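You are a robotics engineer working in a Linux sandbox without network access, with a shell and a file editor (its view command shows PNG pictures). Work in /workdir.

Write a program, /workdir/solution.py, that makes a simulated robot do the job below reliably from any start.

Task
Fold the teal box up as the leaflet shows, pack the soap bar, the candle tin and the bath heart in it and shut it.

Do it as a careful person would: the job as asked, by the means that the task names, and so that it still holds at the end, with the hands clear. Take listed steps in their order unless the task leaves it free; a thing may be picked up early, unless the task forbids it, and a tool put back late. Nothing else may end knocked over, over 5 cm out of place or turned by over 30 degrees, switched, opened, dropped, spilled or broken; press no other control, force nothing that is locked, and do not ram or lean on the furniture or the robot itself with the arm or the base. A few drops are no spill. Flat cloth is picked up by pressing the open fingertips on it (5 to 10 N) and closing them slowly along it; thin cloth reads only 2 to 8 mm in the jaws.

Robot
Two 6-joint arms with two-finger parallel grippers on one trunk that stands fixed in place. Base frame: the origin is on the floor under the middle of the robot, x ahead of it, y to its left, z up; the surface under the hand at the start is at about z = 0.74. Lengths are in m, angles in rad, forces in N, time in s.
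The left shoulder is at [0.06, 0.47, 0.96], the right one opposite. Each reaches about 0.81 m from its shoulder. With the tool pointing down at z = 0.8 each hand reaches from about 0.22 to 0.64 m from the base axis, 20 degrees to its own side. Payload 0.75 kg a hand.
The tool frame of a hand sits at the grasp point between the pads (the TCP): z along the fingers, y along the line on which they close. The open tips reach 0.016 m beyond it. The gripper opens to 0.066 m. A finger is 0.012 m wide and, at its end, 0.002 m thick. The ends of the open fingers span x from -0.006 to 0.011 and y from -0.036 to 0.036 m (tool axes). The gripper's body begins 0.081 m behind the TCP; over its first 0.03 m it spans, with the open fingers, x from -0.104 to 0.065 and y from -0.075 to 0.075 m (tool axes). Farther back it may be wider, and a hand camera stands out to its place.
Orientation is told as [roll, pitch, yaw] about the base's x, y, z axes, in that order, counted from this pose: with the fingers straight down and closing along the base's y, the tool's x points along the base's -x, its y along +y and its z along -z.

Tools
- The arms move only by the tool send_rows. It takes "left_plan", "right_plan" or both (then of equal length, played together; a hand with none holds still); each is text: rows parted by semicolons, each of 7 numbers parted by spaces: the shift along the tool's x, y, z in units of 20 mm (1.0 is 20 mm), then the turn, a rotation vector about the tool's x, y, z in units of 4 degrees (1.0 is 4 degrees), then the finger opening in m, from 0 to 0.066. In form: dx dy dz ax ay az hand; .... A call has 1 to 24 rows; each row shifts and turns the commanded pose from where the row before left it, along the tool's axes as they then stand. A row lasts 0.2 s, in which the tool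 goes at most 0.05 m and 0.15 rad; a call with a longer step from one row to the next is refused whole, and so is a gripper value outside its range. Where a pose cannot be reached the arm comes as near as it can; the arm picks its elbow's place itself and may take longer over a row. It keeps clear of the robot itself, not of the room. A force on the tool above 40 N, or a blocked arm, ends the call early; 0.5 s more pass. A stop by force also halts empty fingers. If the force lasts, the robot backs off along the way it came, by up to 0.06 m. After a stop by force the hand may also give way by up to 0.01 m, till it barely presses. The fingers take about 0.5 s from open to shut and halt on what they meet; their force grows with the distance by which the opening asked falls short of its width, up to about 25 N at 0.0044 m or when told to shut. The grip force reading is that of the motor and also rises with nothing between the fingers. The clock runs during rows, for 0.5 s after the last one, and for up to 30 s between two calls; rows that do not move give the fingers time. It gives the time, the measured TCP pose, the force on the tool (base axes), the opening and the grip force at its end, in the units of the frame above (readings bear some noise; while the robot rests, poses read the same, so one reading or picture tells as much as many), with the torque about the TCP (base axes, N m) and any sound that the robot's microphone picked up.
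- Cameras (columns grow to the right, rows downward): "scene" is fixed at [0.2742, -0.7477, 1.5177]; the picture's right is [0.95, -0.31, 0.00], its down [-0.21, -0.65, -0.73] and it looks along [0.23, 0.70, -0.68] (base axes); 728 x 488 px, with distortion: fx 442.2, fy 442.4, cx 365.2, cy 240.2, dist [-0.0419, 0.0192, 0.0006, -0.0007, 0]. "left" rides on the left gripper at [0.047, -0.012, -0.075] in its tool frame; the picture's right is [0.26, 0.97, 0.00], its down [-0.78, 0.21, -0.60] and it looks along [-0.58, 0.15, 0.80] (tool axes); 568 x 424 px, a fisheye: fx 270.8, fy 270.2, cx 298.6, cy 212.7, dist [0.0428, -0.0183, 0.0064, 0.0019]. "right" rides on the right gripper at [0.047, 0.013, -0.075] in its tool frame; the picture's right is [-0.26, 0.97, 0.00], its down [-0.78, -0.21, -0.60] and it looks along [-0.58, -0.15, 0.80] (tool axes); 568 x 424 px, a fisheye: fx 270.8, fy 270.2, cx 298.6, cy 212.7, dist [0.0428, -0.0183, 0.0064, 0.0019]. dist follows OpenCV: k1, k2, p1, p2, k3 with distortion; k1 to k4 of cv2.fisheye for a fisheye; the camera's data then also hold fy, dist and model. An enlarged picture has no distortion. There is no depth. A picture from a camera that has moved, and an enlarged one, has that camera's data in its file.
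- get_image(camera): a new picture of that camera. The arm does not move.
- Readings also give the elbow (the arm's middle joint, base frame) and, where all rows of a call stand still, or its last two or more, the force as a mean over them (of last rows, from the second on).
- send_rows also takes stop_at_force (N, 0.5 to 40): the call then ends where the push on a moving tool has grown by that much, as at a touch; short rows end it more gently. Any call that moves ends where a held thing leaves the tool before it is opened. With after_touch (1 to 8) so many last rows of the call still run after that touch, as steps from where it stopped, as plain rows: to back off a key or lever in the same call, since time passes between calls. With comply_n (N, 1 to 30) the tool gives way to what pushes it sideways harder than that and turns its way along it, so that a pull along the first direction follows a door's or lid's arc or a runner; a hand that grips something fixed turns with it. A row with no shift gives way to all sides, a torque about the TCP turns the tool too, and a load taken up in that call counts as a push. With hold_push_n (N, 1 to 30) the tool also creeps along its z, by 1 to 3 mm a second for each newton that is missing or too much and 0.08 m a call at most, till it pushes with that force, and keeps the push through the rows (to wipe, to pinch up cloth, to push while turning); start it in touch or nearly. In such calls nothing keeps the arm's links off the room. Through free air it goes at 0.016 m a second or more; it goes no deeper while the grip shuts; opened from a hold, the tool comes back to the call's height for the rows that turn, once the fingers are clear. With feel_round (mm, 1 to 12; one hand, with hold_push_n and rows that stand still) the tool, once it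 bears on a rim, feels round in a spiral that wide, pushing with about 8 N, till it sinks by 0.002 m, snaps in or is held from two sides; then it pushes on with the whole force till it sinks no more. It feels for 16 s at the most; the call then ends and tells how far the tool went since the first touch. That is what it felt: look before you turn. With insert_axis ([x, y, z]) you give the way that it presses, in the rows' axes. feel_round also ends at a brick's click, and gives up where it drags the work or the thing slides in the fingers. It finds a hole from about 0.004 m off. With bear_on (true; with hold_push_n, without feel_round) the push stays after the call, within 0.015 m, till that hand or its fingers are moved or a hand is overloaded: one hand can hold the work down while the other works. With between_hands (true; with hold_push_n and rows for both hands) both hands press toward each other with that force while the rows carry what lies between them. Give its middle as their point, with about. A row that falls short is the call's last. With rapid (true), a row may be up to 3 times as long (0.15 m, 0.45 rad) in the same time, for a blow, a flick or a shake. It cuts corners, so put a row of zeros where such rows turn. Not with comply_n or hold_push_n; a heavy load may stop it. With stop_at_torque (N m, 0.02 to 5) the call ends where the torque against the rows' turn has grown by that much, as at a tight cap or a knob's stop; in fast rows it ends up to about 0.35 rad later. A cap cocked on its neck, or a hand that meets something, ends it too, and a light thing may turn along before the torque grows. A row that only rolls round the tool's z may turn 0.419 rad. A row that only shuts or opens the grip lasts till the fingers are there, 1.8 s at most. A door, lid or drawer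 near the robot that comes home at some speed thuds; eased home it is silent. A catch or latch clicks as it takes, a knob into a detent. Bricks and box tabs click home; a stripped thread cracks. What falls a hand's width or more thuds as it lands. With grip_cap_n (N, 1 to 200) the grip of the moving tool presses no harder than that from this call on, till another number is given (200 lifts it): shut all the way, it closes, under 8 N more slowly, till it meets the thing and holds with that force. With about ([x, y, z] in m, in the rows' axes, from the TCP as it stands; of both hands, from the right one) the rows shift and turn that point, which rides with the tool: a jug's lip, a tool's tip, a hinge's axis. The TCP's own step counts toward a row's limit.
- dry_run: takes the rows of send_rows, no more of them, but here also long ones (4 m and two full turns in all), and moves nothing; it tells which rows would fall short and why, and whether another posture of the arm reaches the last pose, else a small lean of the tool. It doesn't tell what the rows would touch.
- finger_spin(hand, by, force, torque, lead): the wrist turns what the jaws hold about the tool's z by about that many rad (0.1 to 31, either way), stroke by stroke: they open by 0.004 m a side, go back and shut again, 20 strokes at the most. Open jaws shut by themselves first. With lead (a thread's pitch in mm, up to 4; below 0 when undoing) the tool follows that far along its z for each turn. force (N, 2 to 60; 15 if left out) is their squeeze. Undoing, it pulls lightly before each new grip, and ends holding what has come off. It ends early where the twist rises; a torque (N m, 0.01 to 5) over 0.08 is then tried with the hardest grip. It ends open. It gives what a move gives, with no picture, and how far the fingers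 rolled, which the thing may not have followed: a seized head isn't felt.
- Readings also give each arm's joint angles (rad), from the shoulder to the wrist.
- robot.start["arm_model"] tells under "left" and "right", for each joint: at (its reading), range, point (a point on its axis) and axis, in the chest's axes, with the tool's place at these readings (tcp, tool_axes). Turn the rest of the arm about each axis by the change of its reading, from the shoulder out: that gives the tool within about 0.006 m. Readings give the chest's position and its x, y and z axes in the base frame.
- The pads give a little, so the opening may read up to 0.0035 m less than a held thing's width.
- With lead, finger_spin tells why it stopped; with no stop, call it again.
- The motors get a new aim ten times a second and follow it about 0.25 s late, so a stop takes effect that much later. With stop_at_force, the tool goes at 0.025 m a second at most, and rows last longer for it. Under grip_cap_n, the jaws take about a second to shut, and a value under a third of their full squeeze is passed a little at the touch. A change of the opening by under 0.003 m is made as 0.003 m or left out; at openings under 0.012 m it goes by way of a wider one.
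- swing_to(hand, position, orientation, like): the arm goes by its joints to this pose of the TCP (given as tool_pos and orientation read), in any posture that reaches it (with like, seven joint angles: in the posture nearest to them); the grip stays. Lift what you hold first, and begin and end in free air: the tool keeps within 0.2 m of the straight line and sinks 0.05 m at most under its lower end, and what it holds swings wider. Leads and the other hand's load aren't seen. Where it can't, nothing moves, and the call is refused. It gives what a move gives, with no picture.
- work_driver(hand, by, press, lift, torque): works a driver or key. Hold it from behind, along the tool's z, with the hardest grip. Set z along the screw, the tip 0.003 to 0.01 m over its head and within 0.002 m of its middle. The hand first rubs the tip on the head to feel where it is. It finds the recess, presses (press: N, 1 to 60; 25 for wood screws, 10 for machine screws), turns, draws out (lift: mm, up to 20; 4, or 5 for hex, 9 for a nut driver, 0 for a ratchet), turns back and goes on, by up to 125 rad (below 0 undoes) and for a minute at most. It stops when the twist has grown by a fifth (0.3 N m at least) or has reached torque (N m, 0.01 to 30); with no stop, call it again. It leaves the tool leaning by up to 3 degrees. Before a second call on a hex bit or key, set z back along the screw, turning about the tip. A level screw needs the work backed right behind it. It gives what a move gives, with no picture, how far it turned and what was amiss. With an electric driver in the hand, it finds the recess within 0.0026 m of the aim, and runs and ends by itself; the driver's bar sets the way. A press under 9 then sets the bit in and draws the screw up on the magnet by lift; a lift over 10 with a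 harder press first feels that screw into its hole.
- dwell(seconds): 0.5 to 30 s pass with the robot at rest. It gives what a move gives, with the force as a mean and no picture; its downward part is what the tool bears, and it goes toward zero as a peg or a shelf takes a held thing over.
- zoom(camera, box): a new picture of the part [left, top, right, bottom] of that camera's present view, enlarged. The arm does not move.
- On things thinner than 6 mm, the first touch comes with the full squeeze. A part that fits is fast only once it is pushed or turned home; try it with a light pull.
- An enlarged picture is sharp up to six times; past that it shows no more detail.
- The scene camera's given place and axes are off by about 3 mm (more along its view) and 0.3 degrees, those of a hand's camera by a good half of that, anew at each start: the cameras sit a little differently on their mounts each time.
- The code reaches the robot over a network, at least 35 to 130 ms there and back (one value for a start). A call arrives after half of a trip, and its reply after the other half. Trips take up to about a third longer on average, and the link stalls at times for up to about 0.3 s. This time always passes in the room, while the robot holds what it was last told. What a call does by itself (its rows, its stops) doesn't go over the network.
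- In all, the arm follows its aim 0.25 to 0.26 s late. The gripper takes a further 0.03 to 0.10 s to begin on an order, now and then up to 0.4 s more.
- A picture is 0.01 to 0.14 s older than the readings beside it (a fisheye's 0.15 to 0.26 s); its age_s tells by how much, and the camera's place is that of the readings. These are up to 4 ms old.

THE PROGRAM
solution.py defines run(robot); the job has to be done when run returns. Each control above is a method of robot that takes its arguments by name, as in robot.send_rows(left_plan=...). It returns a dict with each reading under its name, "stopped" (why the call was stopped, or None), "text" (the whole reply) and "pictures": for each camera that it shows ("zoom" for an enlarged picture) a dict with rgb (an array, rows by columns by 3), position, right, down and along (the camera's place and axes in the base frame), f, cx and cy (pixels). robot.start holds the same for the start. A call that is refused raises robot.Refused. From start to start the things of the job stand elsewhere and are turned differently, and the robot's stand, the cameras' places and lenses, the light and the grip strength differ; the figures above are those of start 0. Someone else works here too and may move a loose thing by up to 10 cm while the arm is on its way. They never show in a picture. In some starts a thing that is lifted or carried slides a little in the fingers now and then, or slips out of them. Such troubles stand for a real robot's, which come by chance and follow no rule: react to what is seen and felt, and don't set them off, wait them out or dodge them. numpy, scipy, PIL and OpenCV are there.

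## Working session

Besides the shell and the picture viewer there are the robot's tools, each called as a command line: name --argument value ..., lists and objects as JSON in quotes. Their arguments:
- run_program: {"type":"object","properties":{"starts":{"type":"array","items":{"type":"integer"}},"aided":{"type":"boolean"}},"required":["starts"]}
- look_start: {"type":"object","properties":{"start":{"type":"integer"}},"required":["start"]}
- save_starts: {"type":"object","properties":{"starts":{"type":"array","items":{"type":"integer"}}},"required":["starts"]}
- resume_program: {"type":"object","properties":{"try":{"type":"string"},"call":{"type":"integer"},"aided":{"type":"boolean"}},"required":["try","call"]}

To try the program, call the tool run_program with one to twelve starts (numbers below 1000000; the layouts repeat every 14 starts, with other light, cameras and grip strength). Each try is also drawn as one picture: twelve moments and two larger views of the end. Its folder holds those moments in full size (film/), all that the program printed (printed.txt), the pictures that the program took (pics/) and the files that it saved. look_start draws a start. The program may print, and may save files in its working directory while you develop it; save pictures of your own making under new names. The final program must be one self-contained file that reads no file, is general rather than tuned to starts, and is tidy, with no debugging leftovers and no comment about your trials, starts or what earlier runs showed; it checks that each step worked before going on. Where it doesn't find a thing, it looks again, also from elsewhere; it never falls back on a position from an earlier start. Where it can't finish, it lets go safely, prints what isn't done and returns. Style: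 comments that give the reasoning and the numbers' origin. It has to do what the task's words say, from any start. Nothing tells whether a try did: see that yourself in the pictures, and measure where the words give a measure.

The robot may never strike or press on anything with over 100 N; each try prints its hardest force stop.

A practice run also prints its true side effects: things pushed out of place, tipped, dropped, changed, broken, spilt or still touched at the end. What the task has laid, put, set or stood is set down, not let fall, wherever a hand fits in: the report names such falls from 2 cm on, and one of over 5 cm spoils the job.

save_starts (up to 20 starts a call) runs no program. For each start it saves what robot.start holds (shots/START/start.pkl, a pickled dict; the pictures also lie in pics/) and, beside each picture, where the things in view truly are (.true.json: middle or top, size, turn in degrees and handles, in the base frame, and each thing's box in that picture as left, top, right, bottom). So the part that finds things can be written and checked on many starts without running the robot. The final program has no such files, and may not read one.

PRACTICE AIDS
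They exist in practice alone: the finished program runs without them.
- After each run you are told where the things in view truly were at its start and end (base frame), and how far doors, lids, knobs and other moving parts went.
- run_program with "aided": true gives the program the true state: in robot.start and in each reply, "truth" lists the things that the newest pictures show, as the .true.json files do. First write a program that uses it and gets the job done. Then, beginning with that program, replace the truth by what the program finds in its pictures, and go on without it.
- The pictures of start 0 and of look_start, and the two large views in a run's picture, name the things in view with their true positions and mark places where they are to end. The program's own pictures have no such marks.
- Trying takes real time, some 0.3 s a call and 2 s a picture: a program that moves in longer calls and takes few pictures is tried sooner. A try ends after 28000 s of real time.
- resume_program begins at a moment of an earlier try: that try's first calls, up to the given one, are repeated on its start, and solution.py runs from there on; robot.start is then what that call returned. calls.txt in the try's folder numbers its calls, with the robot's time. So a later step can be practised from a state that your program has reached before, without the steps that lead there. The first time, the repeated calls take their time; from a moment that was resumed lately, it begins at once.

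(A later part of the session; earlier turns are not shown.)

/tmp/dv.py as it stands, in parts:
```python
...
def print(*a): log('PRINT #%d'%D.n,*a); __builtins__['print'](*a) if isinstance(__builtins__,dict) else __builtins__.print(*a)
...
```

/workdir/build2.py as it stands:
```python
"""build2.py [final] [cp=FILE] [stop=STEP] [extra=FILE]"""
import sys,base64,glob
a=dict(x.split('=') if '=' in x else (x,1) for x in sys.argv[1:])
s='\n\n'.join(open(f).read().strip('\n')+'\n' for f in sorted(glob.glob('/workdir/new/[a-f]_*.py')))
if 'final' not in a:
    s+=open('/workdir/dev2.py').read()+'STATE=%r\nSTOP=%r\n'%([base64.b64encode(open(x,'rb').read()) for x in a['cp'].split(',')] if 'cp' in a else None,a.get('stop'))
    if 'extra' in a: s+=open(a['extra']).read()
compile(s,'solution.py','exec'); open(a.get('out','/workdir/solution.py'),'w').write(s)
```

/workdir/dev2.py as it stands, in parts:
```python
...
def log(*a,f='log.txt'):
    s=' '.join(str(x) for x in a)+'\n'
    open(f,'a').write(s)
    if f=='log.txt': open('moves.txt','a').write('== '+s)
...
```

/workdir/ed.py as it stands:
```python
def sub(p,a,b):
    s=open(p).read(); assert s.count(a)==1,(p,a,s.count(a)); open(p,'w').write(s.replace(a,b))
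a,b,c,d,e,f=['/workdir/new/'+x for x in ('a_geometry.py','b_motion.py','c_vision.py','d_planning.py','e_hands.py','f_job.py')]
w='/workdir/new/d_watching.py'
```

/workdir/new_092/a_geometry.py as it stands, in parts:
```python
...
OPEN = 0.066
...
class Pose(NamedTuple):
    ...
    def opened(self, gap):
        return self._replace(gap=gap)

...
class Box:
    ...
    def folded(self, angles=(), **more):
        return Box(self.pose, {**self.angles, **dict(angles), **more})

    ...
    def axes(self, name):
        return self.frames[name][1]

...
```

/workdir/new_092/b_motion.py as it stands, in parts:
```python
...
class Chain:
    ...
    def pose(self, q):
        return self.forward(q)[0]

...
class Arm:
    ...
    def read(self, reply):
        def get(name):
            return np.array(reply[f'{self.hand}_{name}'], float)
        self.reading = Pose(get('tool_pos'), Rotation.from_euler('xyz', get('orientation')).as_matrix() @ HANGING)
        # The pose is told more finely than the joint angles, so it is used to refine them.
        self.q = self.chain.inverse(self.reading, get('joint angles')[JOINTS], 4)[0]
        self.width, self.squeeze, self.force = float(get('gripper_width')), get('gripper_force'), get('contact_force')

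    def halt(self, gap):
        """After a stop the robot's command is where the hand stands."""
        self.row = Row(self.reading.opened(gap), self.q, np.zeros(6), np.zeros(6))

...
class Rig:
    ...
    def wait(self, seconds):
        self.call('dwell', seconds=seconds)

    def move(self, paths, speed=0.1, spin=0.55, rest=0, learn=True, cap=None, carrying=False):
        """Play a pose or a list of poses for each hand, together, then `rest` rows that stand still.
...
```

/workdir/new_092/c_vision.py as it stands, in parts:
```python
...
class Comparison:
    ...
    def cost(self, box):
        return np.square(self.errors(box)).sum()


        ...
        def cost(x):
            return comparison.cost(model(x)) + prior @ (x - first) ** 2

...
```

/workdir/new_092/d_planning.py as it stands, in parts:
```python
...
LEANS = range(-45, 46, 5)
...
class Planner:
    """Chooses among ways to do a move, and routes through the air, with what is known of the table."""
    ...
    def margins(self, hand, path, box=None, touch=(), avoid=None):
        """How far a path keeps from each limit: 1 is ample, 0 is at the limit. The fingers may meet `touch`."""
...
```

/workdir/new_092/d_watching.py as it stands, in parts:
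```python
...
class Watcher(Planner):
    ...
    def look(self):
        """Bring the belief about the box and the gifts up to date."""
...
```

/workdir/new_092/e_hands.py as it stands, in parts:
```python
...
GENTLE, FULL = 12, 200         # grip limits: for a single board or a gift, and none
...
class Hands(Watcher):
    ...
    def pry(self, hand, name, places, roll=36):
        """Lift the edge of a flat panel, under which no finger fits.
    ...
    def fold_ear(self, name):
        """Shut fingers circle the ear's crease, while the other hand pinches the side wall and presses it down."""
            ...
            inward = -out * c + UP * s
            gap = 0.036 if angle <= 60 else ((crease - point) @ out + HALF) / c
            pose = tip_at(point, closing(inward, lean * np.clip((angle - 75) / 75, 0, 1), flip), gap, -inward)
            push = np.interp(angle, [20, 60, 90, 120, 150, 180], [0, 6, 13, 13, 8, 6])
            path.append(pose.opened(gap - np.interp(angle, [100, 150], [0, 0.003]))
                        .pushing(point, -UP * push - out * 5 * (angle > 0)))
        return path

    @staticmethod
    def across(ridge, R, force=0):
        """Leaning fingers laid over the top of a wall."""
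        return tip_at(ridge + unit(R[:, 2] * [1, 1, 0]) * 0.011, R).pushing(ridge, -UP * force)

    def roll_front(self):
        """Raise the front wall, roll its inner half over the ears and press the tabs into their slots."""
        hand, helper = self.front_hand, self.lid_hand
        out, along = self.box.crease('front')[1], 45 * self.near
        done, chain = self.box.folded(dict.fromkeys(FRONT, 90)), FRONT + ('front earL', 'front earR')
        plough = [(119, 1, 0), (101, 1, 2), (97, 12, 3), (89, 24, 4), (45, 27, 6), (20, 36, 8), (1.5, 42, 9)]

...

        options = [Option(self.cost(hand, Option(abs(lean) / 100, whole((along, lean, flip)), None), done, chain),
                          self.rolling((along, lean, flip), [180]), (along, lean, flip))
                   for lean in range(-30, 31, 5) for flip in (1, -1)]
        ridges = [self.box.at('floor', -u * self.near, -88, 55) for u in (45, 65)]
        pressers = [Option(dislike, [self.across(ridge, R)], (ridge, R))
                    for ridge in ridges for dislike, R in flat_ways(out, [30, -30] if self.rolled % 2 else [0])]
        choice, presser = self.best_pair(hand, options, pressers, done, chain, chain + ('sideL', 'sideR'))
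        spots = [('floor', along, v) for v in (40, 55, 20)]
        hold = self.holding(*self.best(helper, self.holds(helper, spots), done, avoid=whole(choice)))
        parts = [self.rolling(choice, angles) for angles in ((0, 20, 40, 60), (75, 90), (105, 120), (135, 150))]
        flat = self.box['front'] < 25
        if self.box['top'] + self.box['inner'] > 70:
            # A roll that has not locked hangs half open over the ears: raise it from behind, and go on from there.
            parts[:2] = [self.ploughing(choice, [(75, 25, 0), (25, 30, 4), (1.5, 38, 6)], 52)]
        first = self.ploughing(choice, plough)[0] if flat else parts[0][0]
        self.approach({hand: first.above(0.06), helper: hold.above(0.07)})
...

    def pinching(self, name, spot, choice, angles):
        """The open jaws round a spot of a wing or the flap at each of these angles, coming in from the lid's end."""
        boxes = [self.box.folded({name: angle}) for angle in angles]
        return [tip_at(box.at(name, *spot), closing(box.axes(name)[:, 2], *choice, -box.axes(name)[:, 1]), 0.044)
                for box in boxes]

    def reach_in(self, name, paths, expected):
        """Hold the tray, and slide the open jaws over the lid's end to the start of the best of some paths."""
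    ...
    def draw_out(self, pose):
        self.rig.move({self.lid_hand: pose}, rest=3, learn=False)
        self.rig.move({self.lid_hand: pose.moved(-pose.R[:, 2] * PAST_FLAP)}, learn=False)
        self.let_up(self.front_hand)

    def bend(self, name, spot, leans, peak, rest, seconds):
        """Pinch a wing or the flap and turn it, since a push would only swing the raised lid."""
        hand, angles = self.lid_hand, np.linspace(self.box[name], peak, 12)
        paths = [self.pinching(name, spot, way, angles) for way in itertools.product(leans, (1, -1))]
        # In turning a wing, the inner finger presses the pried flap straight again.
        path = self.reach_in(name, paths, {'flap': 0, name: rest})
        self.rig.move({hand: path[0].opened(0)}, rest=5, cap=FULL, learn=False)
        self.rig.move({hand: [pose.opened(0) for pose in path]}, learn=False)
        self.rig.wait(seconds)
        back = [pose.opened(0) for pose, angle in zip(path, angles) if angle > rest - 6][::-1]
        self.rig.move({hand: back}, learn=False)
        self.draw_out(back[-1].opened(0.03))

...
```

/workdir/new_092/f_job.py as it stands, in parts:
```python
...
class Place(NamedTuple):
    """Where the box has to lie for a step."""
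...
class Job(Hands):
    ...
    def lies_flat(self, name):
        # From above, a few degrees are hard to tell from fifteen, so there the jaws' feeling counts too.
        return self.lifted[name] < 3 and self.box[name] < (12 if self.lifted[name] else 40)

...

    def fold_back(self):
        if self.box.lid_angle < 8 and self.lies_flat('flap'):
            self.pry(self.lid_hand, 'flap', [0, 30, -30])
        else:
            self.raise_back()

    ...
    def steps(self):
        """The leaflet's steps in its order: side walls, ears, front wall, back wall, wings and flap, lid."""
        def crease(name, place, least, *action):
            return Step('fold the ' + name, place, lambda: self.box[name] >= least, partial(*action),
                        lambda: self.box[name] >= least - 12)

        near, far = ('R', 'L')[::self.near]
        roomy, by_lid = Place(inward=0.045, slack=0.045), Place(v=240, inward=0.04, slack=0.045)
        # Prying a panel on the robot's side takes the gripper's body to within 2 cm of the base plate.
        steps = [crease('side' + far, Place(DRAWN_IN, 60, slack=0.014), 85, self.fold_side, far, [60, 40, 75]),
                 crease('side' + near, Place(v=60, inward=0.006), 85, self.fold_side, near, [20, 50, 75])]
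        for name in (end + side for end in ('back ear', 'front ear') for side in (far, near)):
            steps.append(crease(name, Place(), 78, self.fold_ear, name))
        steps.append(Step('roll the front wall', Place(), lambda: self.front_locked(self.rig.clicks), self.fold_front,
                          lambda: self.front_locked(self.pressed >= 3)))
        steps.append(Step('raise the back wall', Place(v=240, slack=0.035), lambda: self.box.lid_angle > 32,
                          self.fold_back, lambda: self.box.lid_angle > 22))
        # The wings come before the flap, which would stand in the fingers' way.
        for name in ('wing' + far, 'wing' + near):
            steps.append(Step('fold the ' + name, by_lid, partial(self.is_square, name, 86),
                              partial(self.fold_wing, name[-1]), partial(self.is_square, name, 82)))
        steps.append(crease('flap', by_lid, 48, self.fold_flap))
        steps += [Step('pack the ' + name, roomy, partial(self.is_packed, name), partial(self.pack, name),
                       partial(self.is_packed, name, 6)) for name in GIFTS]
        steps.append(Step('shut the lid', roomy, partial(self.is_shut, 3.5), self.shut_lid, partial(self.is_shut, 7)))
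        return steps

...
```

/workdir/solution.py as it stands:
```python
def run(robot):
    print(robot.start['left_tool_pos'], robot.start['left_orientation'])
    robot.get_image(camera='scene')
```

```bash
cd /workdir && cat lib2.py | head -30; cat > /tmp/h.py <<'EOF'
from view2 import *
import zlib
for f in sys.argv[1:]:
    job,n=pickle.loads(zlib.decompress(open(f,'rb').read())); job.table=job.table.astype(np.float32)*CELL
    old=Planner.best
    def best(self,hand,options,*a,**k):
        r=sorted(options,key=lambda o:self.cost(hand,o,*a,**k)); seen=set()
        for o in r:
            if o.choice[0] in seen: continue
            seen.add(o.choice[0]); m=self.margins(hand,o.path,*a,**k); R=o.choice[1]
            print('  ',o.choice[0],'cost %.2f'%self.cost(hand,o,*a,**k),'lean %.0f'%np.degrees(np.arccos(-R[2,2])),'y.v %.2f'%(R[:,1]@self.box.axes('floor')[:,1]),{n:round(float(x),2) for n,x in m.items() if x<1})
        raise SystemExit
    Planner.best=best
    print(f,job.box['back earL'],job.box['back earR'])
    try: job.roll_front()
    except SystemExit: pass
    Planner.best=old
EOF
PYTHONPATH=. python3 /tmp/h.py runs/093_start235/cp0226.pkl runs/093_start235/cp0269.pkl runs/091_start217/cp0206.pkl; grep -h "roll_front:177[5-9]" runs/091_*/moves.txt | grep -o "l uvz [^e]*\|r uvz [^e]*" | awk 'NR%4==0' | tr '\n' ' '
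```

```text
import glob,os
exec(''.join(open(f).read() for f in sorted(glob.glob('/workdir/new/[a-f]_*.py'))))
import pickle,json,time
np.set_printoptions(precision=1,suppress=True,linewidth=200)
def start_of(k): return pickle.load(open(f'/workdir/shots/{k}/start.pkl','rb'))
def truth_of(k):
    T={}
    for f in glob.glob(f'/workdir/shots/{k}/pics/*.true.json'):
        d=json.load(open(f)); d=d if isinstance(d,list) else d.get('things',d)
        T.update({t['name']:t for t in d})
    return T
class Still:
    class Refused(Exception): pass
    def __init__(s,k): s.start=start_of(k)
r uvz [47 41  2]  r uvz [47 42  2]  r uvz [45 43  3]  r uvz [46 41  3]  r uvz [47 41  3]  r uvz [46 41  3]  r uvz [47 42  2]  r uvz [46 41  3]  r uvz [45 41  4]  r uvz [46 43  4]  l uvz [-45  42   4]  r uvz [45 44  3]  l uvz [-46  42   4]  Traceback (most recent call last):
  File "/tmp/h.py", line 1, in <module>
    from view2 import *
  File "/workdir/view2.py", line 2, in <module>
    from lib2 import *
  File "/workdir/lib2.py", line 2, in <module>
    exec(''.join(open(f).read() for f in sorted(glob.glob('/workdir/new/[a-f]_*.py'))))
    ~~~~^^^^^^^^^^^^^^^^^^^^^^^^^^^^^^^^^^^^^^^^^^^^^^^^^^^^^^^^^^^^^^^^^^^^^^^^^^^^^^^
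  File "<string>", line 16, in <module>
ModuleNotFoundError: No module named 'cv2'
```

```bash
cd /workdir && PYTHONPATH=.:$PYTHONPATH python3 /tmp/h.py runs/093_start235/cp0226.pkl runs/093_start235/cp0269.pkl runs/091_start217/cp0206.pkl
```

```text
runs/093_start235/cp0226.pkl 96.80779075897519 91.00212067864976
   ('floor', -45, 40) cost 0.35 lean 10 y.v -0.22 {'rolled wrist': 0.94, 'other arm': 0.66}
   ('floor', -45, 55) cost 0.57 lean 0 y.v 0.83 {'box at fingers': 0.55, 'other arm': 0.58}
   ('floor', -45, 20) cost 0.63 lean 20 y.v -0.18 {'other arm': 0.63}
runs/093_start235/cp0269.pkl 96.63314944371649 91.39591922126331
   ('floor', -45, 55) cost 0.52 lean 0 y.v 0.86 {'box at fingers': 0.56, 'other arm': 0.63}
   ('floor', -45, 40) cost 0.61 lean 10 y.v -0.17 {'rolled wrist': 0.92, 'other arm': 0.39}
   ('floor', -45, 20) cost 0.91 lean 20 y.v -0.14 {'other arm': 0.35}
runs/091_start217/cp0206.pkl 92.62974543829134 94.57421706388087
   ('floor', 45, 40) cost 0.32 lean 10 y.v -0.83 {'box at fingers': 0.9, 'other arm': 0.61}
   ('floor', 45, 55) cost 0.42 lean 0 y.v -0.83 {'box at fingers': 0.76, 'other arm': 0.58}
   ('floor', 45, 20) cost 0.63 lean 20 y.v 0.18 {'other arm': 0.63}
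```

```bash
cd /workdir && cat > /tmp/p.py <<'EOF'
from ed import *
sub(e, "spots = [('floor', along, v) for v in (40, 55, 20)]", "spots = [('floor', along, v) for v in (40, 30, 20)]     # further back, the fingers would push an ear open")
sub(f, """    def fold_back(self):
        if self.box.lid_angle < 8 and self.lies_flat('flap'):
""", """    def back_is_up(self, least):
        return self.box.lid_angle > least and self.box['back'] > least / 2

    def fold_back(self):
        # An ear that is short of square stands on the back wall and pins it down, so that only the lid bends.
        ear = min('back earL', 'back earR', key=lambda name: self.box[name])
        if self.box['back'] < 20 and self.box[ear] < (91 if self.box.lid_angle > 12 else 86):
            self.fold_ear(ear)
        elif self.box.lid_angle < 8 and self.lies_flat('flap'):
""")
sub(f, """Place(v=240, slack=0.035), lambda: self.box.lid_angle > 32,
                          self.fold_back, lambda: self.box.lid_angle > 22))""", """Place(v=240, slack=0.035), partial(self.back_is_up, 32),
                          self.fold_back, partial(self.back_is_up, 22)))""")
EOF
PYTHONPATH=. python3 /tmp/p.py; cat > exp/k2.py <<'EOF'
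def patch(job):
    for a in job.arms.values(): a.read(job.rig.robot.start); a.halt(OPEN)
    job.expected={'front':90,'top':85,'inner':95}; job.rig.clicks=2; job.look()
    log('ears',job.box['back earL'],job.box['back earR'])
EOF
python3 build2.py cp=runs/093_start235/cp0269.pkl stop="raise the back wall" extra=exp/k2.py
```

```text
(no output)
```

resume_program --try "092_start235" --call 315 --aided true

```text
start 235: the program ran to its end; ended at 1280 s after 200 calls; force stops 0; side effects: none; picture: runs/095_start235/film.png
truly, at the start (base frame, m): teal box middle [0.44, -0.056, 0.741], turned -7.0 degrees; soap bar middle [0.328, 0.366, 0.752], turned -107.0 degrees; teal box inside top [0.441, -0.054, 0.743], turned -7.0 degrees; candle tin middle [0.587, -0.309, 0.753], turned 100.0 degrees; bath heart middle [0.482, 0.382, 0.751], turned 118.0 degrees; teal box left lid wing middle [0.369, 0.188, 0.741], turned to 0.0 degrees (shut 90.0, open 0.0); teal box left side middle [0.329, -0.042, 0.741], turned to 0.0 degrees (shut 90.0, open 0.0); teal box lid middle [0.469, 0.171, 0.741], turned to 0.0 degrees (shut 90.0, open 0.0); teal box left front ear middle [0.314, -0.159, 0.741], turned to -0.0 degrees (shut 90.0, open 0.0); teal box lid flap middle [0.483, 0.278, 0.741], turned to 0.0 degrees (shut 90.0, open 0.0); teal box left back ear middle [0.344, 0.074, 0.741], turned to 0.0 degrees (shut 90.0, open 0.0); teal box front wall middle [0.426, -0.172, 0.741], turned to -0.0 degrees (shut 90.0, open 0.0); teal box back wall middle [0.455, 0.06, 0.741], turned to -0.0 degrees (shut 90.0, open 0.0); teal box wall top middle [0.422, -0.201, 0.741], turned to -0.0 degrees (shut 90.0, open 0.0); teal box inner wall middle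 [0.418, -0.229, 0.741], turned to 0.0 degrees (shut 90.0, open 0.0); teal box right lid wing middle [0.571, 0.162, 0.741], turned to 0.0 degrees (shut 90.0, open 0.0)
truly, at the end (base frame, m): teal box middle [0.373, -0.052, 0.741], turned -3.0 degrees; soap bar middle [0.332, 0.569, 0.752], turned -108.0 degrees; teal box inside top [0.373, -0.051, 0.743], turned -3.0 degrees; candle tin middle [0.587, -0.309, 0.753], turned 100.0 degrees; bath heart middle [0.591, 0.377, 0.751], turned 117.0 degrees; teal box wall top middle [0.369, -0.141, 0.792], turned to 94.0 degrees (shut 90.0, open 0.0); teal box front wall middle [0.369, -0.144, 0.767], turned to 89.5 degrees (shut 90.0, open 0.0); teal box inner wall middle [0.369, -0.137, 0.767], turned to 85.2 degrees (shut 90.0, open 0.0); teal box lid flap middle [0.389, 0.268, 0.816], turned to 19.7 degrees (shut 90.0, open 0.0); teal box left side middle [0.287, -0.048, 0.767], turned to 89.8 degrees (shut 90.0, open 0.0); teal box right side middle [0.459, -0.057, 0.767], turned to 90.1 degrees (shut 90.0, open 0.0); teal box left back ear middle [0.319, 0.034, 0.767], turned to 98.6 degrees (shut 90.0, open 0.0); teal box right back ear middle [0.435, 0.03, 0.767], turned to 96.2 degrees (shut 90.0, open 0.0); teal box lid middle [0.384, 0.171, 0.773], turned to 18.5 degrees (shut 90.0, open 0.0); teal box left lid wing middle [0.282, 0.179, 0.774], turned to 0.1 degrees (shut 90.0, open 0.0); teal box right lid wing middle [0.486, 0.169, 0.774], turned to 0.1 degrees (shut 90.0, open 0.0)
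truly, parts that move: teal box left lid wing turns from 90 (shut) to 0 (open) degrees: 0 at the start, 0 to 0.1 on the way, 0.1 at the end; teal box left side turns from 90 (shut) to 0 (open) degrees: 0 at the start, 0 to 90.2 on the way, 89.8 at the end; teal box lid turns from 90 (shut) to 0 (open) degrees: 0 at the start, 0 to 47.1 on the way, 18.5 at the end; teal box left front ear turns from 90 (shut) to 0 (open) degrees: -0 at the start, -0 to 90.4 on the way, 89.6 at the end; teal box lid flap turns from 90 (shut) to 0 (open) degrees: 0 at the start, 0 to 43.9 on the way, 19.7 at the end; teal box left back ear turns from 90 (shut) to 0 (open) degrees: 0 at the start, 0 to 172 on the way, 98.6 at the end; teal box front wall turns from 90 (shut) to 0 (open) degrees: -0 at the start, -0 to 90.6 on the way, 89.5 at the end; teal box back wall turns from 90 (shut) to 0 (open) degrees: -0 at the start, -0 to 1.9 on the way, 1.6 at the end
stuck could not raise the back wall
```

```bash
cd /workdir && cat runs/095_start235/log.txt
```

```text
  look #272 753s (389,-26,2.1) w0.000 e(-5,2,0.2) front 90/90 top 80/84 inner 90/95 beL 94/81 candle(584,-305)e6 soap(325,567)e7 bath(579,376)e12
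ears 93.63910547759058 91.19399025789704
#272 raise the back wall fold_back
  look #285 781s (390,-26,2.1) w0.000 e(-5,3,0.4) flap 19/18 beL 91/81
#285 raise the back wall fold_back
  look #303 826s (388,-30,1.6) w0.002 e(-5,2,0.2) back 5/2 lid 12/16 flap 23/20 beL 91/82
#303 raise the back wall fold_back
  look #318 867s (391,-26,2.2) w0.000 e(-5,3,0.5) beL 103/99
#318 raise the back wall fold_back
  look #335 910s (388,-29,1.4) w0.002 e(-5,2,0.3) back 4/2 lid 13/17 flap 23/20
#335 raise the back wall fold_back
  look #352 956s (385,-32,1.0) w0.002 e(-5,3,0.3) back 4/2 lid 14/17 flap 21/20
#352 raise the back wall fold_back
  look #369 1003s (382,-36,0.5) w0.001 e(-5,3,0.2) back 4/2 lid 14/17 flap 23/20
#369 raise the back wall fold_back
  look #386 1049s (381,-39,-0.1) w0.001 e(-5,2,0.3) back 4/2 lid 15/17 flap 22/20
#386 raise the back wall fold_back
  look #401 1094s (378,-38,-0.8) w0.000 e(-5,2,0.4) beR 100
#401 raise the back wall fold_back
  look #418 1137s (376,-40,-1.4) w0.001 e(-4,3,0.2) back 5/2 lid 13/18 flap 24/20
#418 raise the back wall fold_back
  look #435 1183s (374,-44,-1.9) w0.001 e(-5,2,0.2) back 3/2 lid 16/18 flap 22/20
#435 raise the back wall fold_back
  look #452 1234s (372,-46,-2.2) w0.000 e(-5,2,0.1) back 4/2 lid 15/18 flap 23/20
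#452 raise the back wall fold_back
  look #469 1280s (368,-50,-2.5) w0.000 e(-5,2,0.3) back 3/2 lid 16/18 flap 21/20
PRINT #469 stuck could not raise the back wall
end #469 1280 s {('fold the sideR', 'preparing'): 4, 'roll the front wall': 3, 'raise the back wall': 13}
```

```bash
cd /workdir && cat > /tmp/p.py <<'EOF'
from ed import *
sub(f, """        # An ear that is short of square stands on the back wall and pins it down, so that only the lid bends.
        ear = min('back earL', 'back earR', key=lambda name: self.box[name])
        if self.box['back'] < 20 and self.box[ear] < (91 if self.box.lid_angle > 12 else 86):
            self.fold_ear(ear)
        elif self.box.lid_angle < 8 and self.lies_flat('flap'):
            self.pry(self.lid_hand, 'flap', [0, 30, -30])
""", """        if self.box.lid_angle < 8 and self.lies_flat('flap'):
            self.pry(self.lid_hand, 'flap', [0, 30, -30])
        elif self.box.lid_angle > 10 and self.box['back'] < min(15, self.box['lid']):
            self.pull_back()
""")
sub(e, '''    def pinching(self, name, spot, choice, angles):
        """The open jaws round a spot of a wing or the flap at each of these angles, coming in from the lid's end."""
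        boxes = [self.box.folded({name: angle}) for angle in angles]
''', '''    @staticmethod
    def pinching(name, spot, choice, boxes):
        """The open jaws round a spot of a wing or the flap of each of these boxes, coming in from the lid's end."""
''')
sub(e, """        paths = [self.pinching(name, spot, way, angles) for way in itertools.product(leans, (1, -1))]
""", """        boxes = [self.box.folded({name: angle}) for angle in angles]
        paths = [self.pinching(name, spot, way, boxes) for way in itertools.product(leans, (1, -1))]
""")
sub(e, '''    def bend(self, name, spot''', '''    def pull_back(self):
        """Where the lid's crease has given way before the back wall's, pinch the flap and pull the wall up."""
        hand, now, peak, rest = self.lid_hand, (self.box['back'], self.box['lid']), (75, 5), (28, 14)
        steps = np.vstack([np.linspace(now, peak, 10), np.linspace(peak, rest, 6)])
        boxes = [self.box.folded(back=back, lid=lid) for back, lid in steps]
        paths = [self.pinching('flap', (0, 335), way, boxes) for way in itertools.product(sorted(LEANS, key=abs), (1, -1))]
        path = self.reach_in('flap', paths, {'back': rest[0], 'lid': rest[1], 'flap': self.box['flap']})
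        path = [pose.opened(0) for pose in path]
        self.rig.move({hand: path[0]}, rest=5, cap=FULL, learn=False)
        self.rig.move({hand: path[:10]}, learn=False)
        self.rig.wait(4)
        self.rig.move({hand: path[10:]}, learn=False)
        self.draw_out(path[-1].opened(0.044))

    def bend(self, name, spot''')
EOF
PYTHONPATH=. python3 /tmp/p.py; python3 build2.py cp=runs/095_start235/cp0303.pkl; grep -c . runs/095_start235/calls.txt; sed -n '345,352p' runs/095_start235/calls.txt
```

```text
515
345 821.2 s get_image
346 821.4 s get_image
347 825.5 s send_rows
348 825.6 s get_image
349 825.8 s get_image
350 836.7 s send_rows
351 841.0 s send_rows
352 841.2 s get_image
```

resume_program --try "095_start235" --call 349 --aided true

```text
start 235: the program ran to its end; ended at 1519 s after 334 calls; force stops 10, the hardest at 60 N; side effects: none; picture: runs/096_start235/film.png
truly, at the start (base frame, m): teal box middle [0.44, -0.056, 0.741], turned -7.0 degrees; soap bar middle [0.328, 0.366, 0.752], turned -107.0 degrees; teal box inside top [0.441, -0.054, 0.743], turned -7.0 degrees; candle tin middle [0.587, -0.309, 0.753], turned 100.0 degrees; bath heart middle [0.482, 0.382, 0.751], turned 118.0 degrees; teal box left lid wing middle [0.369, 0.188, 0.741], turned to 0.0 degrees (shut 90.0, open 0.0); teal box left side middle [0.329, -0.042, 0.741], turned to 0.0 degrees (shut 90.0, open 0.0); teal box lid middle [0.469, 0.171, 0.741], turned to 0.0 degrees (shut 90.0, open 0.0); teal box left front ear middle [0.314, -0.159, 0.741], turned to -0.0 degrees (shut 90.0, open 0.0); teal box lid flap middle [0.483, 0.278, 0.741], turned to 0.0 degrees (shut 90.0, open 0.0); teal box left back ear middle [0.344,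 0.074, 0.741], turned to 0.0 degrees (shut 90.0, open 0.0); teal box front wall middle [0.426, -0.172, 0.741], turned to -0.0 degrees (shut 90.0, open 0.0); teal box back wall middle [0.455, 0.06, 0.741], turned to -0.0 degrees (shut 90.0, open 0.0); teal box wall top middle [0.422, -0.201, 0.741], turned to -0.0 degrees (shut 90.0, open 0.0); teal box inner wall middle [0.418, -0.229, 0.741], turned to 0.0 degrees (shut 90.0, open 0.0); teal box right lid wing middle [0.571, 0.162, 0.741], turned to 0.0 degrees (shut 90.0, open 0.0)
truly, at the end (base frame, m): teal box middle [0.395, -0.027, 0.741], turned -1.0 degrees; soap bar middle [0.421, 0.007, 0.755], turned -92.0 degrees; teal box inside top [0.395, -0.025, 0.743], turned -1.0 degrees; candle tin middle [0.353, 0.008, 0.756], turned -169.0 degrees; bath heart middle [0.381, -0.051, 0.754], turned 134.0 degrees; teal box wall top middle [0.394, -0.116, 0.792], turned to 92.8 degrees (shut 90.0, open 0.0); teal box front wall middle [0.394, -0.119, 0.767], turned to 89.5 degrees (shut 90.0, open 0.0); teal box inner wall middle [0.394, -0.112, 0.767], turned to 86.4 degrees (shut 90.0, open 0.0); teal box lid flap middle [0.399, 0.298, 0.783], turned to 52.0 degrees (shut 90.0, open 0.0); teal box left side middle [0.308, -0.026, 0.767], turned to 89.8 degrees (shut 90.0, open 0.0); teal box right side middle [0.481, -0.028, 0.767], turned to 90.1 degrees (shut 90.0, open 0.0); teal box left lid wing middle [0.315, 0.203, 0.774], turned to 87.3 degrees (shut 90.0, open 0.0); teal box lid middle [0.398, 0.202, 0.754], turned to 5.7 degrees (shut 90.0, open 0.0); teal box right lid wing middle [0.48, 0.201, 0.774], turned to 90.5 degrees (shut 90.0, open 0.0); teal box left back ear middle [0.338, 0.061, 0.767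], turned to 92.2 degrees (shut 90.0, open 0.0); teal box right back ear middle [0.454, 0.061, 0.767], turned to 89.4 degrees (shut 90.0, open 0.0)
truly, parts that move: teal box left lid wing turns from 90 (shut) to 0 (open) degrees: 0 at the start, 0 to 159.6 on the way, 87.3 at the end; teal box left side turns from 90 (shut) to 0 (open) degrees: 0 at the start, 0 to 90.4 on the way, 89.8 at the end; teal box lid turns from 90 (shut) to 0 (open) degrees: 0 at the start, 0 to 73.7 on the way, 5.7 at the end; teal box left front ear turns from 90 (shut) to 0 (open) degrees: -0 at the start, -0 to 90.4 on the way, 89.6 at the end; teal box lid flap turns from 90 (shut) to 0 (open) degrees: 0 at the start, -22.3 to 123.3 on the way, 52 at the end; teal box left back ear turns from 90 (shut) to 0 (open) degrees: 0 at the start, 0 to 98.5 on the way, 92.2 at the end; teal box front wall turns from 90 (shut) to 0 (open) degrees: -0 at the start, -0 to 90.6 on the way, 89.5 at the end; teal box back wall turns from 90 (shut) to 0 (open) degrees: -0 at the start, -0 to 50.4 on the way, 1.1 at the end
Backing off: stopped in row 4 (left hand): the force on the tool passed its limit at 46 N (the readings are from after the stop); the commanded pose is now the measured one.
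Backing off: stopped in row 5 (left hand): the force on the tool passed its limit at 45 N (the readings are from after the stop); the commanded pose is now the measured one.
Backing off: the box is not where it was.
Backing off: stopped in row 4 (left hand): the force on the tool passed its limit at 60 N (the readings are from after the stop); the commanded pose is now the measured one.
Backing off: stopped in row 2 (left hand): the force on the tool passed its limit at 43 N (the readings are from after the stop); the commanded pose is now the measured one.
Backing off: stopped in row 2 (left hand): the force on the tool passed its limit at 42 N (the readings are from after the stop); the commanded pose is now the measured one.
Backing off: stopped in row 3 (left hand): the force on the tool passed its limit at 46 N (the readings are from after the stop); the commanded pose is now the measured one.
Backing off: stopped in row 4 (left hand): the force on the tool passed its limit at 40 N (the readings are from after the stop); the commanded pose is now the measured one.
Backing off: stopped in row 2 (left hand): the force on the tool passed its limit at 49 N (the readings are from after the stop); the commanded pose is now the measured one.
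Backing off: stopped in row 2 (left hand): the force on the tool passed its limit at 41 N (the readings are from after the stop); the commanded pose is now the measured one.
Backing off: stopped in row 2 (left hand): the force on the tool passed its limit at 47 N (the readings are from after the stop); the commanded pose is now the measured one.
stuck could not shut the lid
```

```bash
cd /workdir && cat runs/096_start235/log.txt; head -40 runs/096_start235/moves.txt | cut -c1-200
```

```text
#303 raise the back wall fold_back
  look #321 867s (386,-30,1.8) w0.002 e(-5,3,0.1) back 19/18 lid 24/25 flap 20/20 candle(583,-305)e6 soap(325,567)e7 bath(580,375)e11
#321 fold the wingR 
  look #339 912s (386,-29,2.1) w0.001 e(-5,2,0.3) flap -3/-3 wR 74/74
#339 fold the wingR 
  look #355 958s (384,-32,2.1) w0.000 e(-5,3,0.3) wR 91/91
#355 fold the wingL 
  look #373 1001s (381,-36,1.9) w0.000 e(-5,2,0.2) flap -3/-3 wL 74/73
#373 fold the wingL 
  look #387 1037s (382,-36,1.0) w0.000 e(-5,3,0.4) wL 91/88
#387 fold the flap 
  look #405 1079s (380,-38,0.8) w0.000 e(-5,3,0.2) flap 64/66
#405 pack the soap bar 
  look #426 1116s (380,-37,1.0) w0.000 e(-5,3,0.4) candle(583,-305)e6 bath(580,376)e11 soap(405,-13)e7
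#426 pack the candle tin 
  look #446 1155s (380,-37,0.9) w0.000 e(-5,3,0.3) bath(580,376)e12 soap(406,-14)e6 candle(339,-13)e6
#446 pack the bath heart 
  look #466 1193s (380,-37,1.0) w0.000 e(-5,3,0.4) soap(406,-14)e5 candle(339,-13)e6 bath(364,-72)e9
#466 shut the lid shut_lid
PRINT #474 Backing off: stopped in row 4 (left hand): the force on the tool passed its limit at 46 N (the readings are from after the stop); the commanded pose is now the measured one.
  look #479 1215s (395,-69,-6.4) w0.002 e(-5,3,0.3) back 18/16 lid 26/27 soap(423,-49)e7 candle(357,-40)e5 bath(375,-101)e8
#479 shut the lid shut_lid
PRINT #487 Backing off: stopped in row 5 (left hand): the force on the tool passed its limit at 45 N (the readings are from after the stop); the commanded pose is now the measured one.
  look #492 1238s (395,-69,-6.4) w0.003 e(-5,3,0.4) back 25/20 lid 29/34
#492 shut the lid shut_lid
   plan push_lid:1966 l table=-0.11 box=-0.21
   #495 wrongness 0.009 approach:1482
  look #522 1305s (392,-187,-7.0) w0.007 e(-4,2,0.0) back 4/14 lid 61/34 flap 305 soap(420,-167)e9 candle(354,-157)e6 bath(371,-219)e10
#522 shut the lid shift_tray [385. -15.   0.]
  look #532 1327s (386,-16,-0.4) w0.002 e(-5,3,0.9) back 1/13 lid 56/33 flap 333/66 wL 95/87 soap(412,7)e8 candle(346,10)e6 bath(369,-50)e9
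#532 shut the lid shut_lid
   plan push_lid:1966 l table=-1.30 box=-1.40
   #535 wrongness 0.344 approach:1482
PRINT #535 Backing off: the box is not where it was.
   route park:1329 lack 7.3 legs 2
  look #541 1346s (406,-132,-1.4) w0.010 e(-4,3,0.1) back -18 lid 37/7 flap 362/66 beL 119/92 wL 88/87 soap(433,-109)e8 candle(366,-106)e6 bath(389,-165)e10
#541 shut the lid shift_tray [385. -15.   0.]
  look #551 1374s (385,-16,0.6) w0.001 e(-5,3,0.6) back -25/3 lid 47/8 flap 395/66 beL 118/92 soap(411,7)e9 candle(344,8)e7 bath(369,-51)e10
#551 shut the lid shut_lid
   plan push_lid:1966 l table=-2.46 box=-1.42
   route approach:1480 lack 7.4 legs 2
PRINT #555 Backing off: stopped in row 4 (left hand): the force on the tool passed its limit at 60 N (the readings are from after the stop); the commanded pose is now the measured one.
   route park:1329 lack 9.8 legs 2
  look #562 1395s (393,-18,0.6) w0.001 e(-4,3,0.1) back 0 lid 6/5 flap 406/52 beL 117/92
#562 shut the lid shut_lid
   plan push_lid:1966 l table=-0.34
PRINT #567 Backing off: stopped in row 2 (left hand): the force on the tool passed its limit at 43 N (the readings are from after the stop); the commanded pose is now the measured one.
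  look #573 1413s (391,-23,-0.1) w0.000 e(-5,3,0.3) back -0 lid 8/5 flap 411/52 beL 115/92
#573 shut the lid shut_lid
   plan push_lid:1966 l table=-0.22
PRINT #578 Backing off: stopped in row 2 (left hand): the force on the tool passed its limit at 42 N (the readings are from after the stop); the commanded pose is now the measured one.
  look #584 1431s (391,-22,-0.1) w0.000 e(-4,3,0.3) back -2 lid 9/5 flap 413/52 beL 114/92
#584 shut the lid shut_lid
   plan push_lid:1966 l table=-0.16
PRINT #589 Backing off: stopped in row 3 (left hand): the force on the tool passed its limit at 46 N (the readings are from after the stop); the commanded pose is now the measured one.
  look #595 1449s (391,-22,-0.1) w0.000 e(-5,3,0.3) back 1 lid 6/5 flap 415/52 beL 113/92
#595 shut the lid shut_lid
   plan push_lid:1966 l table=-0.32
PRINT #598 Backing off: stopped in row 4 (left hand): the force on the tool passed its limit at 40 N (the readings are from after the stop); the commanded pose is now the measured one.
  look #604 1465s (391,-23,-0.1) w0.000 e(-4,3,0.2) back 1 lid 6/5 flap 414/52 beL 111/92
#604 shut the lid shut_lid
   plan push_lid:1966 l table=-0.30
PRINT #609 Backing off: stopped in row 2 (left hand): the force on the tool passed its limit at 49 N (the readings are from after the stop); the commanded pose is now the measured one.
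  look #615 1483s (390,-24,-0.4) w0.000 e(-5,3,0.3) back 3 lid 4/6 flap 416/52 beL 110/92
#615 shut the lid shut_lid
   plan push_lid:1966 l table=-0.39
PRINT #620 Backing off: stopped in row 2 (left hand): the force on the tool passed its limit at 41 N (the readings are from after the stop); the commanded pose is now the measured one.
  look #626 1501s (391,-24,-0.5) w0.000 e(-4,3,0.2) back 2 lid 5/6 flap 416/52 beL 109/92
#626 shut the lid shut_lid
   plan push_lid:1966 l table=-0.31
PRINT #631 Backing off: stopped in row 2 (left hand): the force on the tool passed its limit at 47 N (the readings are from after the stop); the commanded pose is now the measured one.
  look #637 1519s (390,-24,-0.5) w0.000 e(-5,3,0.2) back 3 lid 4/6 flap 416/52 beL 107/92
PRINT #637 stuck could not shut the lid
end #637 1519 s {('fold the sideR', 'preparing'): 4, 'roll the front wall': 3, 'raise the back wall': 4, 'shut the lid': 13}
== #303 raise the back wall fold_back
#304 travel:1321 | l uvz [  0 406 141] err [ 0 -1  0] F [0 0 1] w 43.9 sq 0 | r uvz [ 4 -1 82] err [ 4 -1 -1] F [-2 -5  1] w 0.0 sq 25
   #305 wrongness 0.000 approach:1482
#306 reach_in:1895 | l uvz [  0 323  70] err [0 1 0] F [-3  1  2] w 43.9 sq 0 | r uvz [-1 -1  6] err [-1 -1  0] F [0 1 1] w 0.0 sq 25 back 2 lid 16 flap 20
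#307 reach_in:1896 | l uvz [  1 322  70] err [1 0 0] F [-1  0  2] w 43.9 sq 0 | r uvz [-2 -2  2] err [-1 -2 -1] F [-4 -4 25] w 0.0 sq 25 back 2 lid 16 flap 20
#308 pull_back:1912 | l uvz [  1 322  71] err [0 0 1] F [ 4 -2  0] w 1.8 sq 32 back 2 lid 16 flap 21
#309 pull_back:1913 | l uvz [ -2 132 231] err [-2  1 -9] F [-4  5 -7] w 1.8 sq 32 back 47 lid 39 flap 17
#311 pull_back:1915 | l uvz [ -2 274 157] err [-2  1 -2] F [ 4 -2 -1] w 1.8 sq 32 back 19 lid 25 flap 21
#312 draw_out:1900 | l uvz [ -3 274 157] err [-3  1 -2] F [-2  1  0] w 43.6 sq 0 back 19 lid 25 flap 20
#313 draw_out:1901 | l uvz [ -1 321 258] err [-1  1 -1] F [ 0 -1 -1] w 43.6 sq 0 back 19 lid 25 flap 20
#314 let_up:1517 | r uvz [-2 -2 78] err [-1 -1 -4] F [ 0  0 -1] w 0.0 sq 25 back 18 lid 25 flap 20
#316 travel:1321 | l uvz [ 94 298 262] err [ 0  0 -2] F [-4  2 -2] w 65.5 sq 0 | r uvz [  78 -243  262] err [-1  0 -2] F [4 2 1] w 63.7 sq 0 back 18 lid 25 flap 20
#319 travel:1321 | l uvz [-16 412 294] err [0 0 1] F [ 4 -1  0] w 65.5 sq 0 | r uvz [ -33 -181  245] err [-1  0  2] F [3 2 1] w 63.7 sq 0 lid 25 flap 20
==   look #321 867s (386,-30,1.8) w0.002 e(-5,3,0.1) back 19/18 lid 24/25 flap 20/20 candle(583,-305)e6 soap(325,567)e7 bath(580,375)e11
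   cpu 7.5
== #321 fold the wingR 
#322 travel:1321 | l uvz [129 315 185] err [ 0 -2 -3] F [-4  0  0] w 45.4 sq 0 | r uvz [ 3 -1 82] err [ 3 -1 -1] F [-3 -5  1] w 0.0 sq 25
   #323 wrongness 0.000 approach:1482
#324 reach_in:1895 | l uvz [108 238 114] err [-2 -1  1] F [2 1 1] w 45.4 sq 0 | r uvz [-1 -1  7] err [-1 -1  1] F [1 0 1] w 0.0 sq 26 flap 20 wR 0
#325 reach_in:1896 | l uvz [109 239 113] err [-1  1  0] F [-3  0  0] w 45.4 sq 0 | r uvz [-2 -2  2] err [-2 -2 -1] F [-4 -4 25] w 0.0 sq 25 flap 20 wR 0
#326 bend:1925 | l uvz [110 239 113] err [0 0 0] F [-3  2  1] w 1.8 sq 32 flap 20 wR 0
#327 bend:1926 | l uvz [ 63 227 125] err [ 1  3 -1] F [ 5 -2 -2] w 1.8 sq 32 flap -16 wR 134
#329 bend:1929 | l uvz [ 89 223 131] err [-1  3 -1] F [-5  3  1] w 1.8 sq 32 flap -3 wR 74
#330 draw_out:1900 | l uvz [ 89 220 131] err [-1  1 -1] F [-3  0  1] w 29.9 sq 0 flap -3 wR 74
#331 draw_out:1901 | l uvz [ 95 287 218] err [ 0  1 -2] F [ 0  0 -3] w 29.9 sq 0 flap -3 wR 74
#332 let_up:1517 | r uvz [ 0 -1 77] err [ 2  0 -6] F [ 0  0 -2] w 0.0 sq 25 flap -3 wR 74
#334 travel:1321 | l uvz [ 97 297 263] err [ 0  0 -1] F [-4  2 -1] w 63.7 sq 0 | r uvz [  78 -240  262] err [-2  3 -2] F [3 1 0] w 65.9 sq 0 flap -3 wR 74
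#337 travel:1321 | l uvz [-17 312 245] err [-1  0  1] F [ 4 -1  1] w 63.7 sq 0 | r uvz [ -32 -183  244] err [ 0 -1  1] F [4 3 2] w 65.9 sq 0 flap -3 wR 74
==   look #339 912s (386,-29,2.1) w0.001 e(-5,2,0.3) flap -3/-3 wR 74/74
   cpu 6.7
== #339 fold the wingR 
   plan reach_in:1891 l box=0.14
#341 travel:1321 | l uvz [ 95 337 151] err [ 0  0 -1] F [-4  0  1] w 51.8 sq 0 | r uvz [ 2  0 82] err [ 2  0 -1] F [-4 -4  0] w 0.0 sq 25
   #342 wrongness 0.000 approach:1482
#343 reach_in:1895 | l uvz [ 78 238 108] err [-1  0  2] F [-2  0  2] w 51.8 sq 0 | r uvz [0 0 6] err [0 0 0] F [1 0 1] w 0.0 sq 25 wR 74
#344 reach_in:1896 | l uvz [ 79 239 107] err [-1  0  0] F [-3  0  2] w 51.8 sq 0 | r uvz [-1 -1  2] err [-1 -1 -1] F [ 0  1 30] w 0.0 sq 25 wR 74
#345 squeeze:1945 | l uvz [ 67 239 109] err [ 6  4 -2] F [ 4 -1  0] w 7.9 sq 4 wR 164
#347 squeeze:1947 | l uvz [ 79 240 105] err [ 0  1 -2] F [ 0 -1  2] w 52.6 sq 0 wR 91
#348 draw_out:1900 | l uvz [ 80 240 105] err [ 0  1 -2] F [ 4  0 -2] w 52.6 sq 0 wR 91
#349 draw_out:1901 | l uvz [ 96 337 149] err [ 1 -1 -3] F [-1 -1 -2] w 52.6 sq 0 wR 91
```

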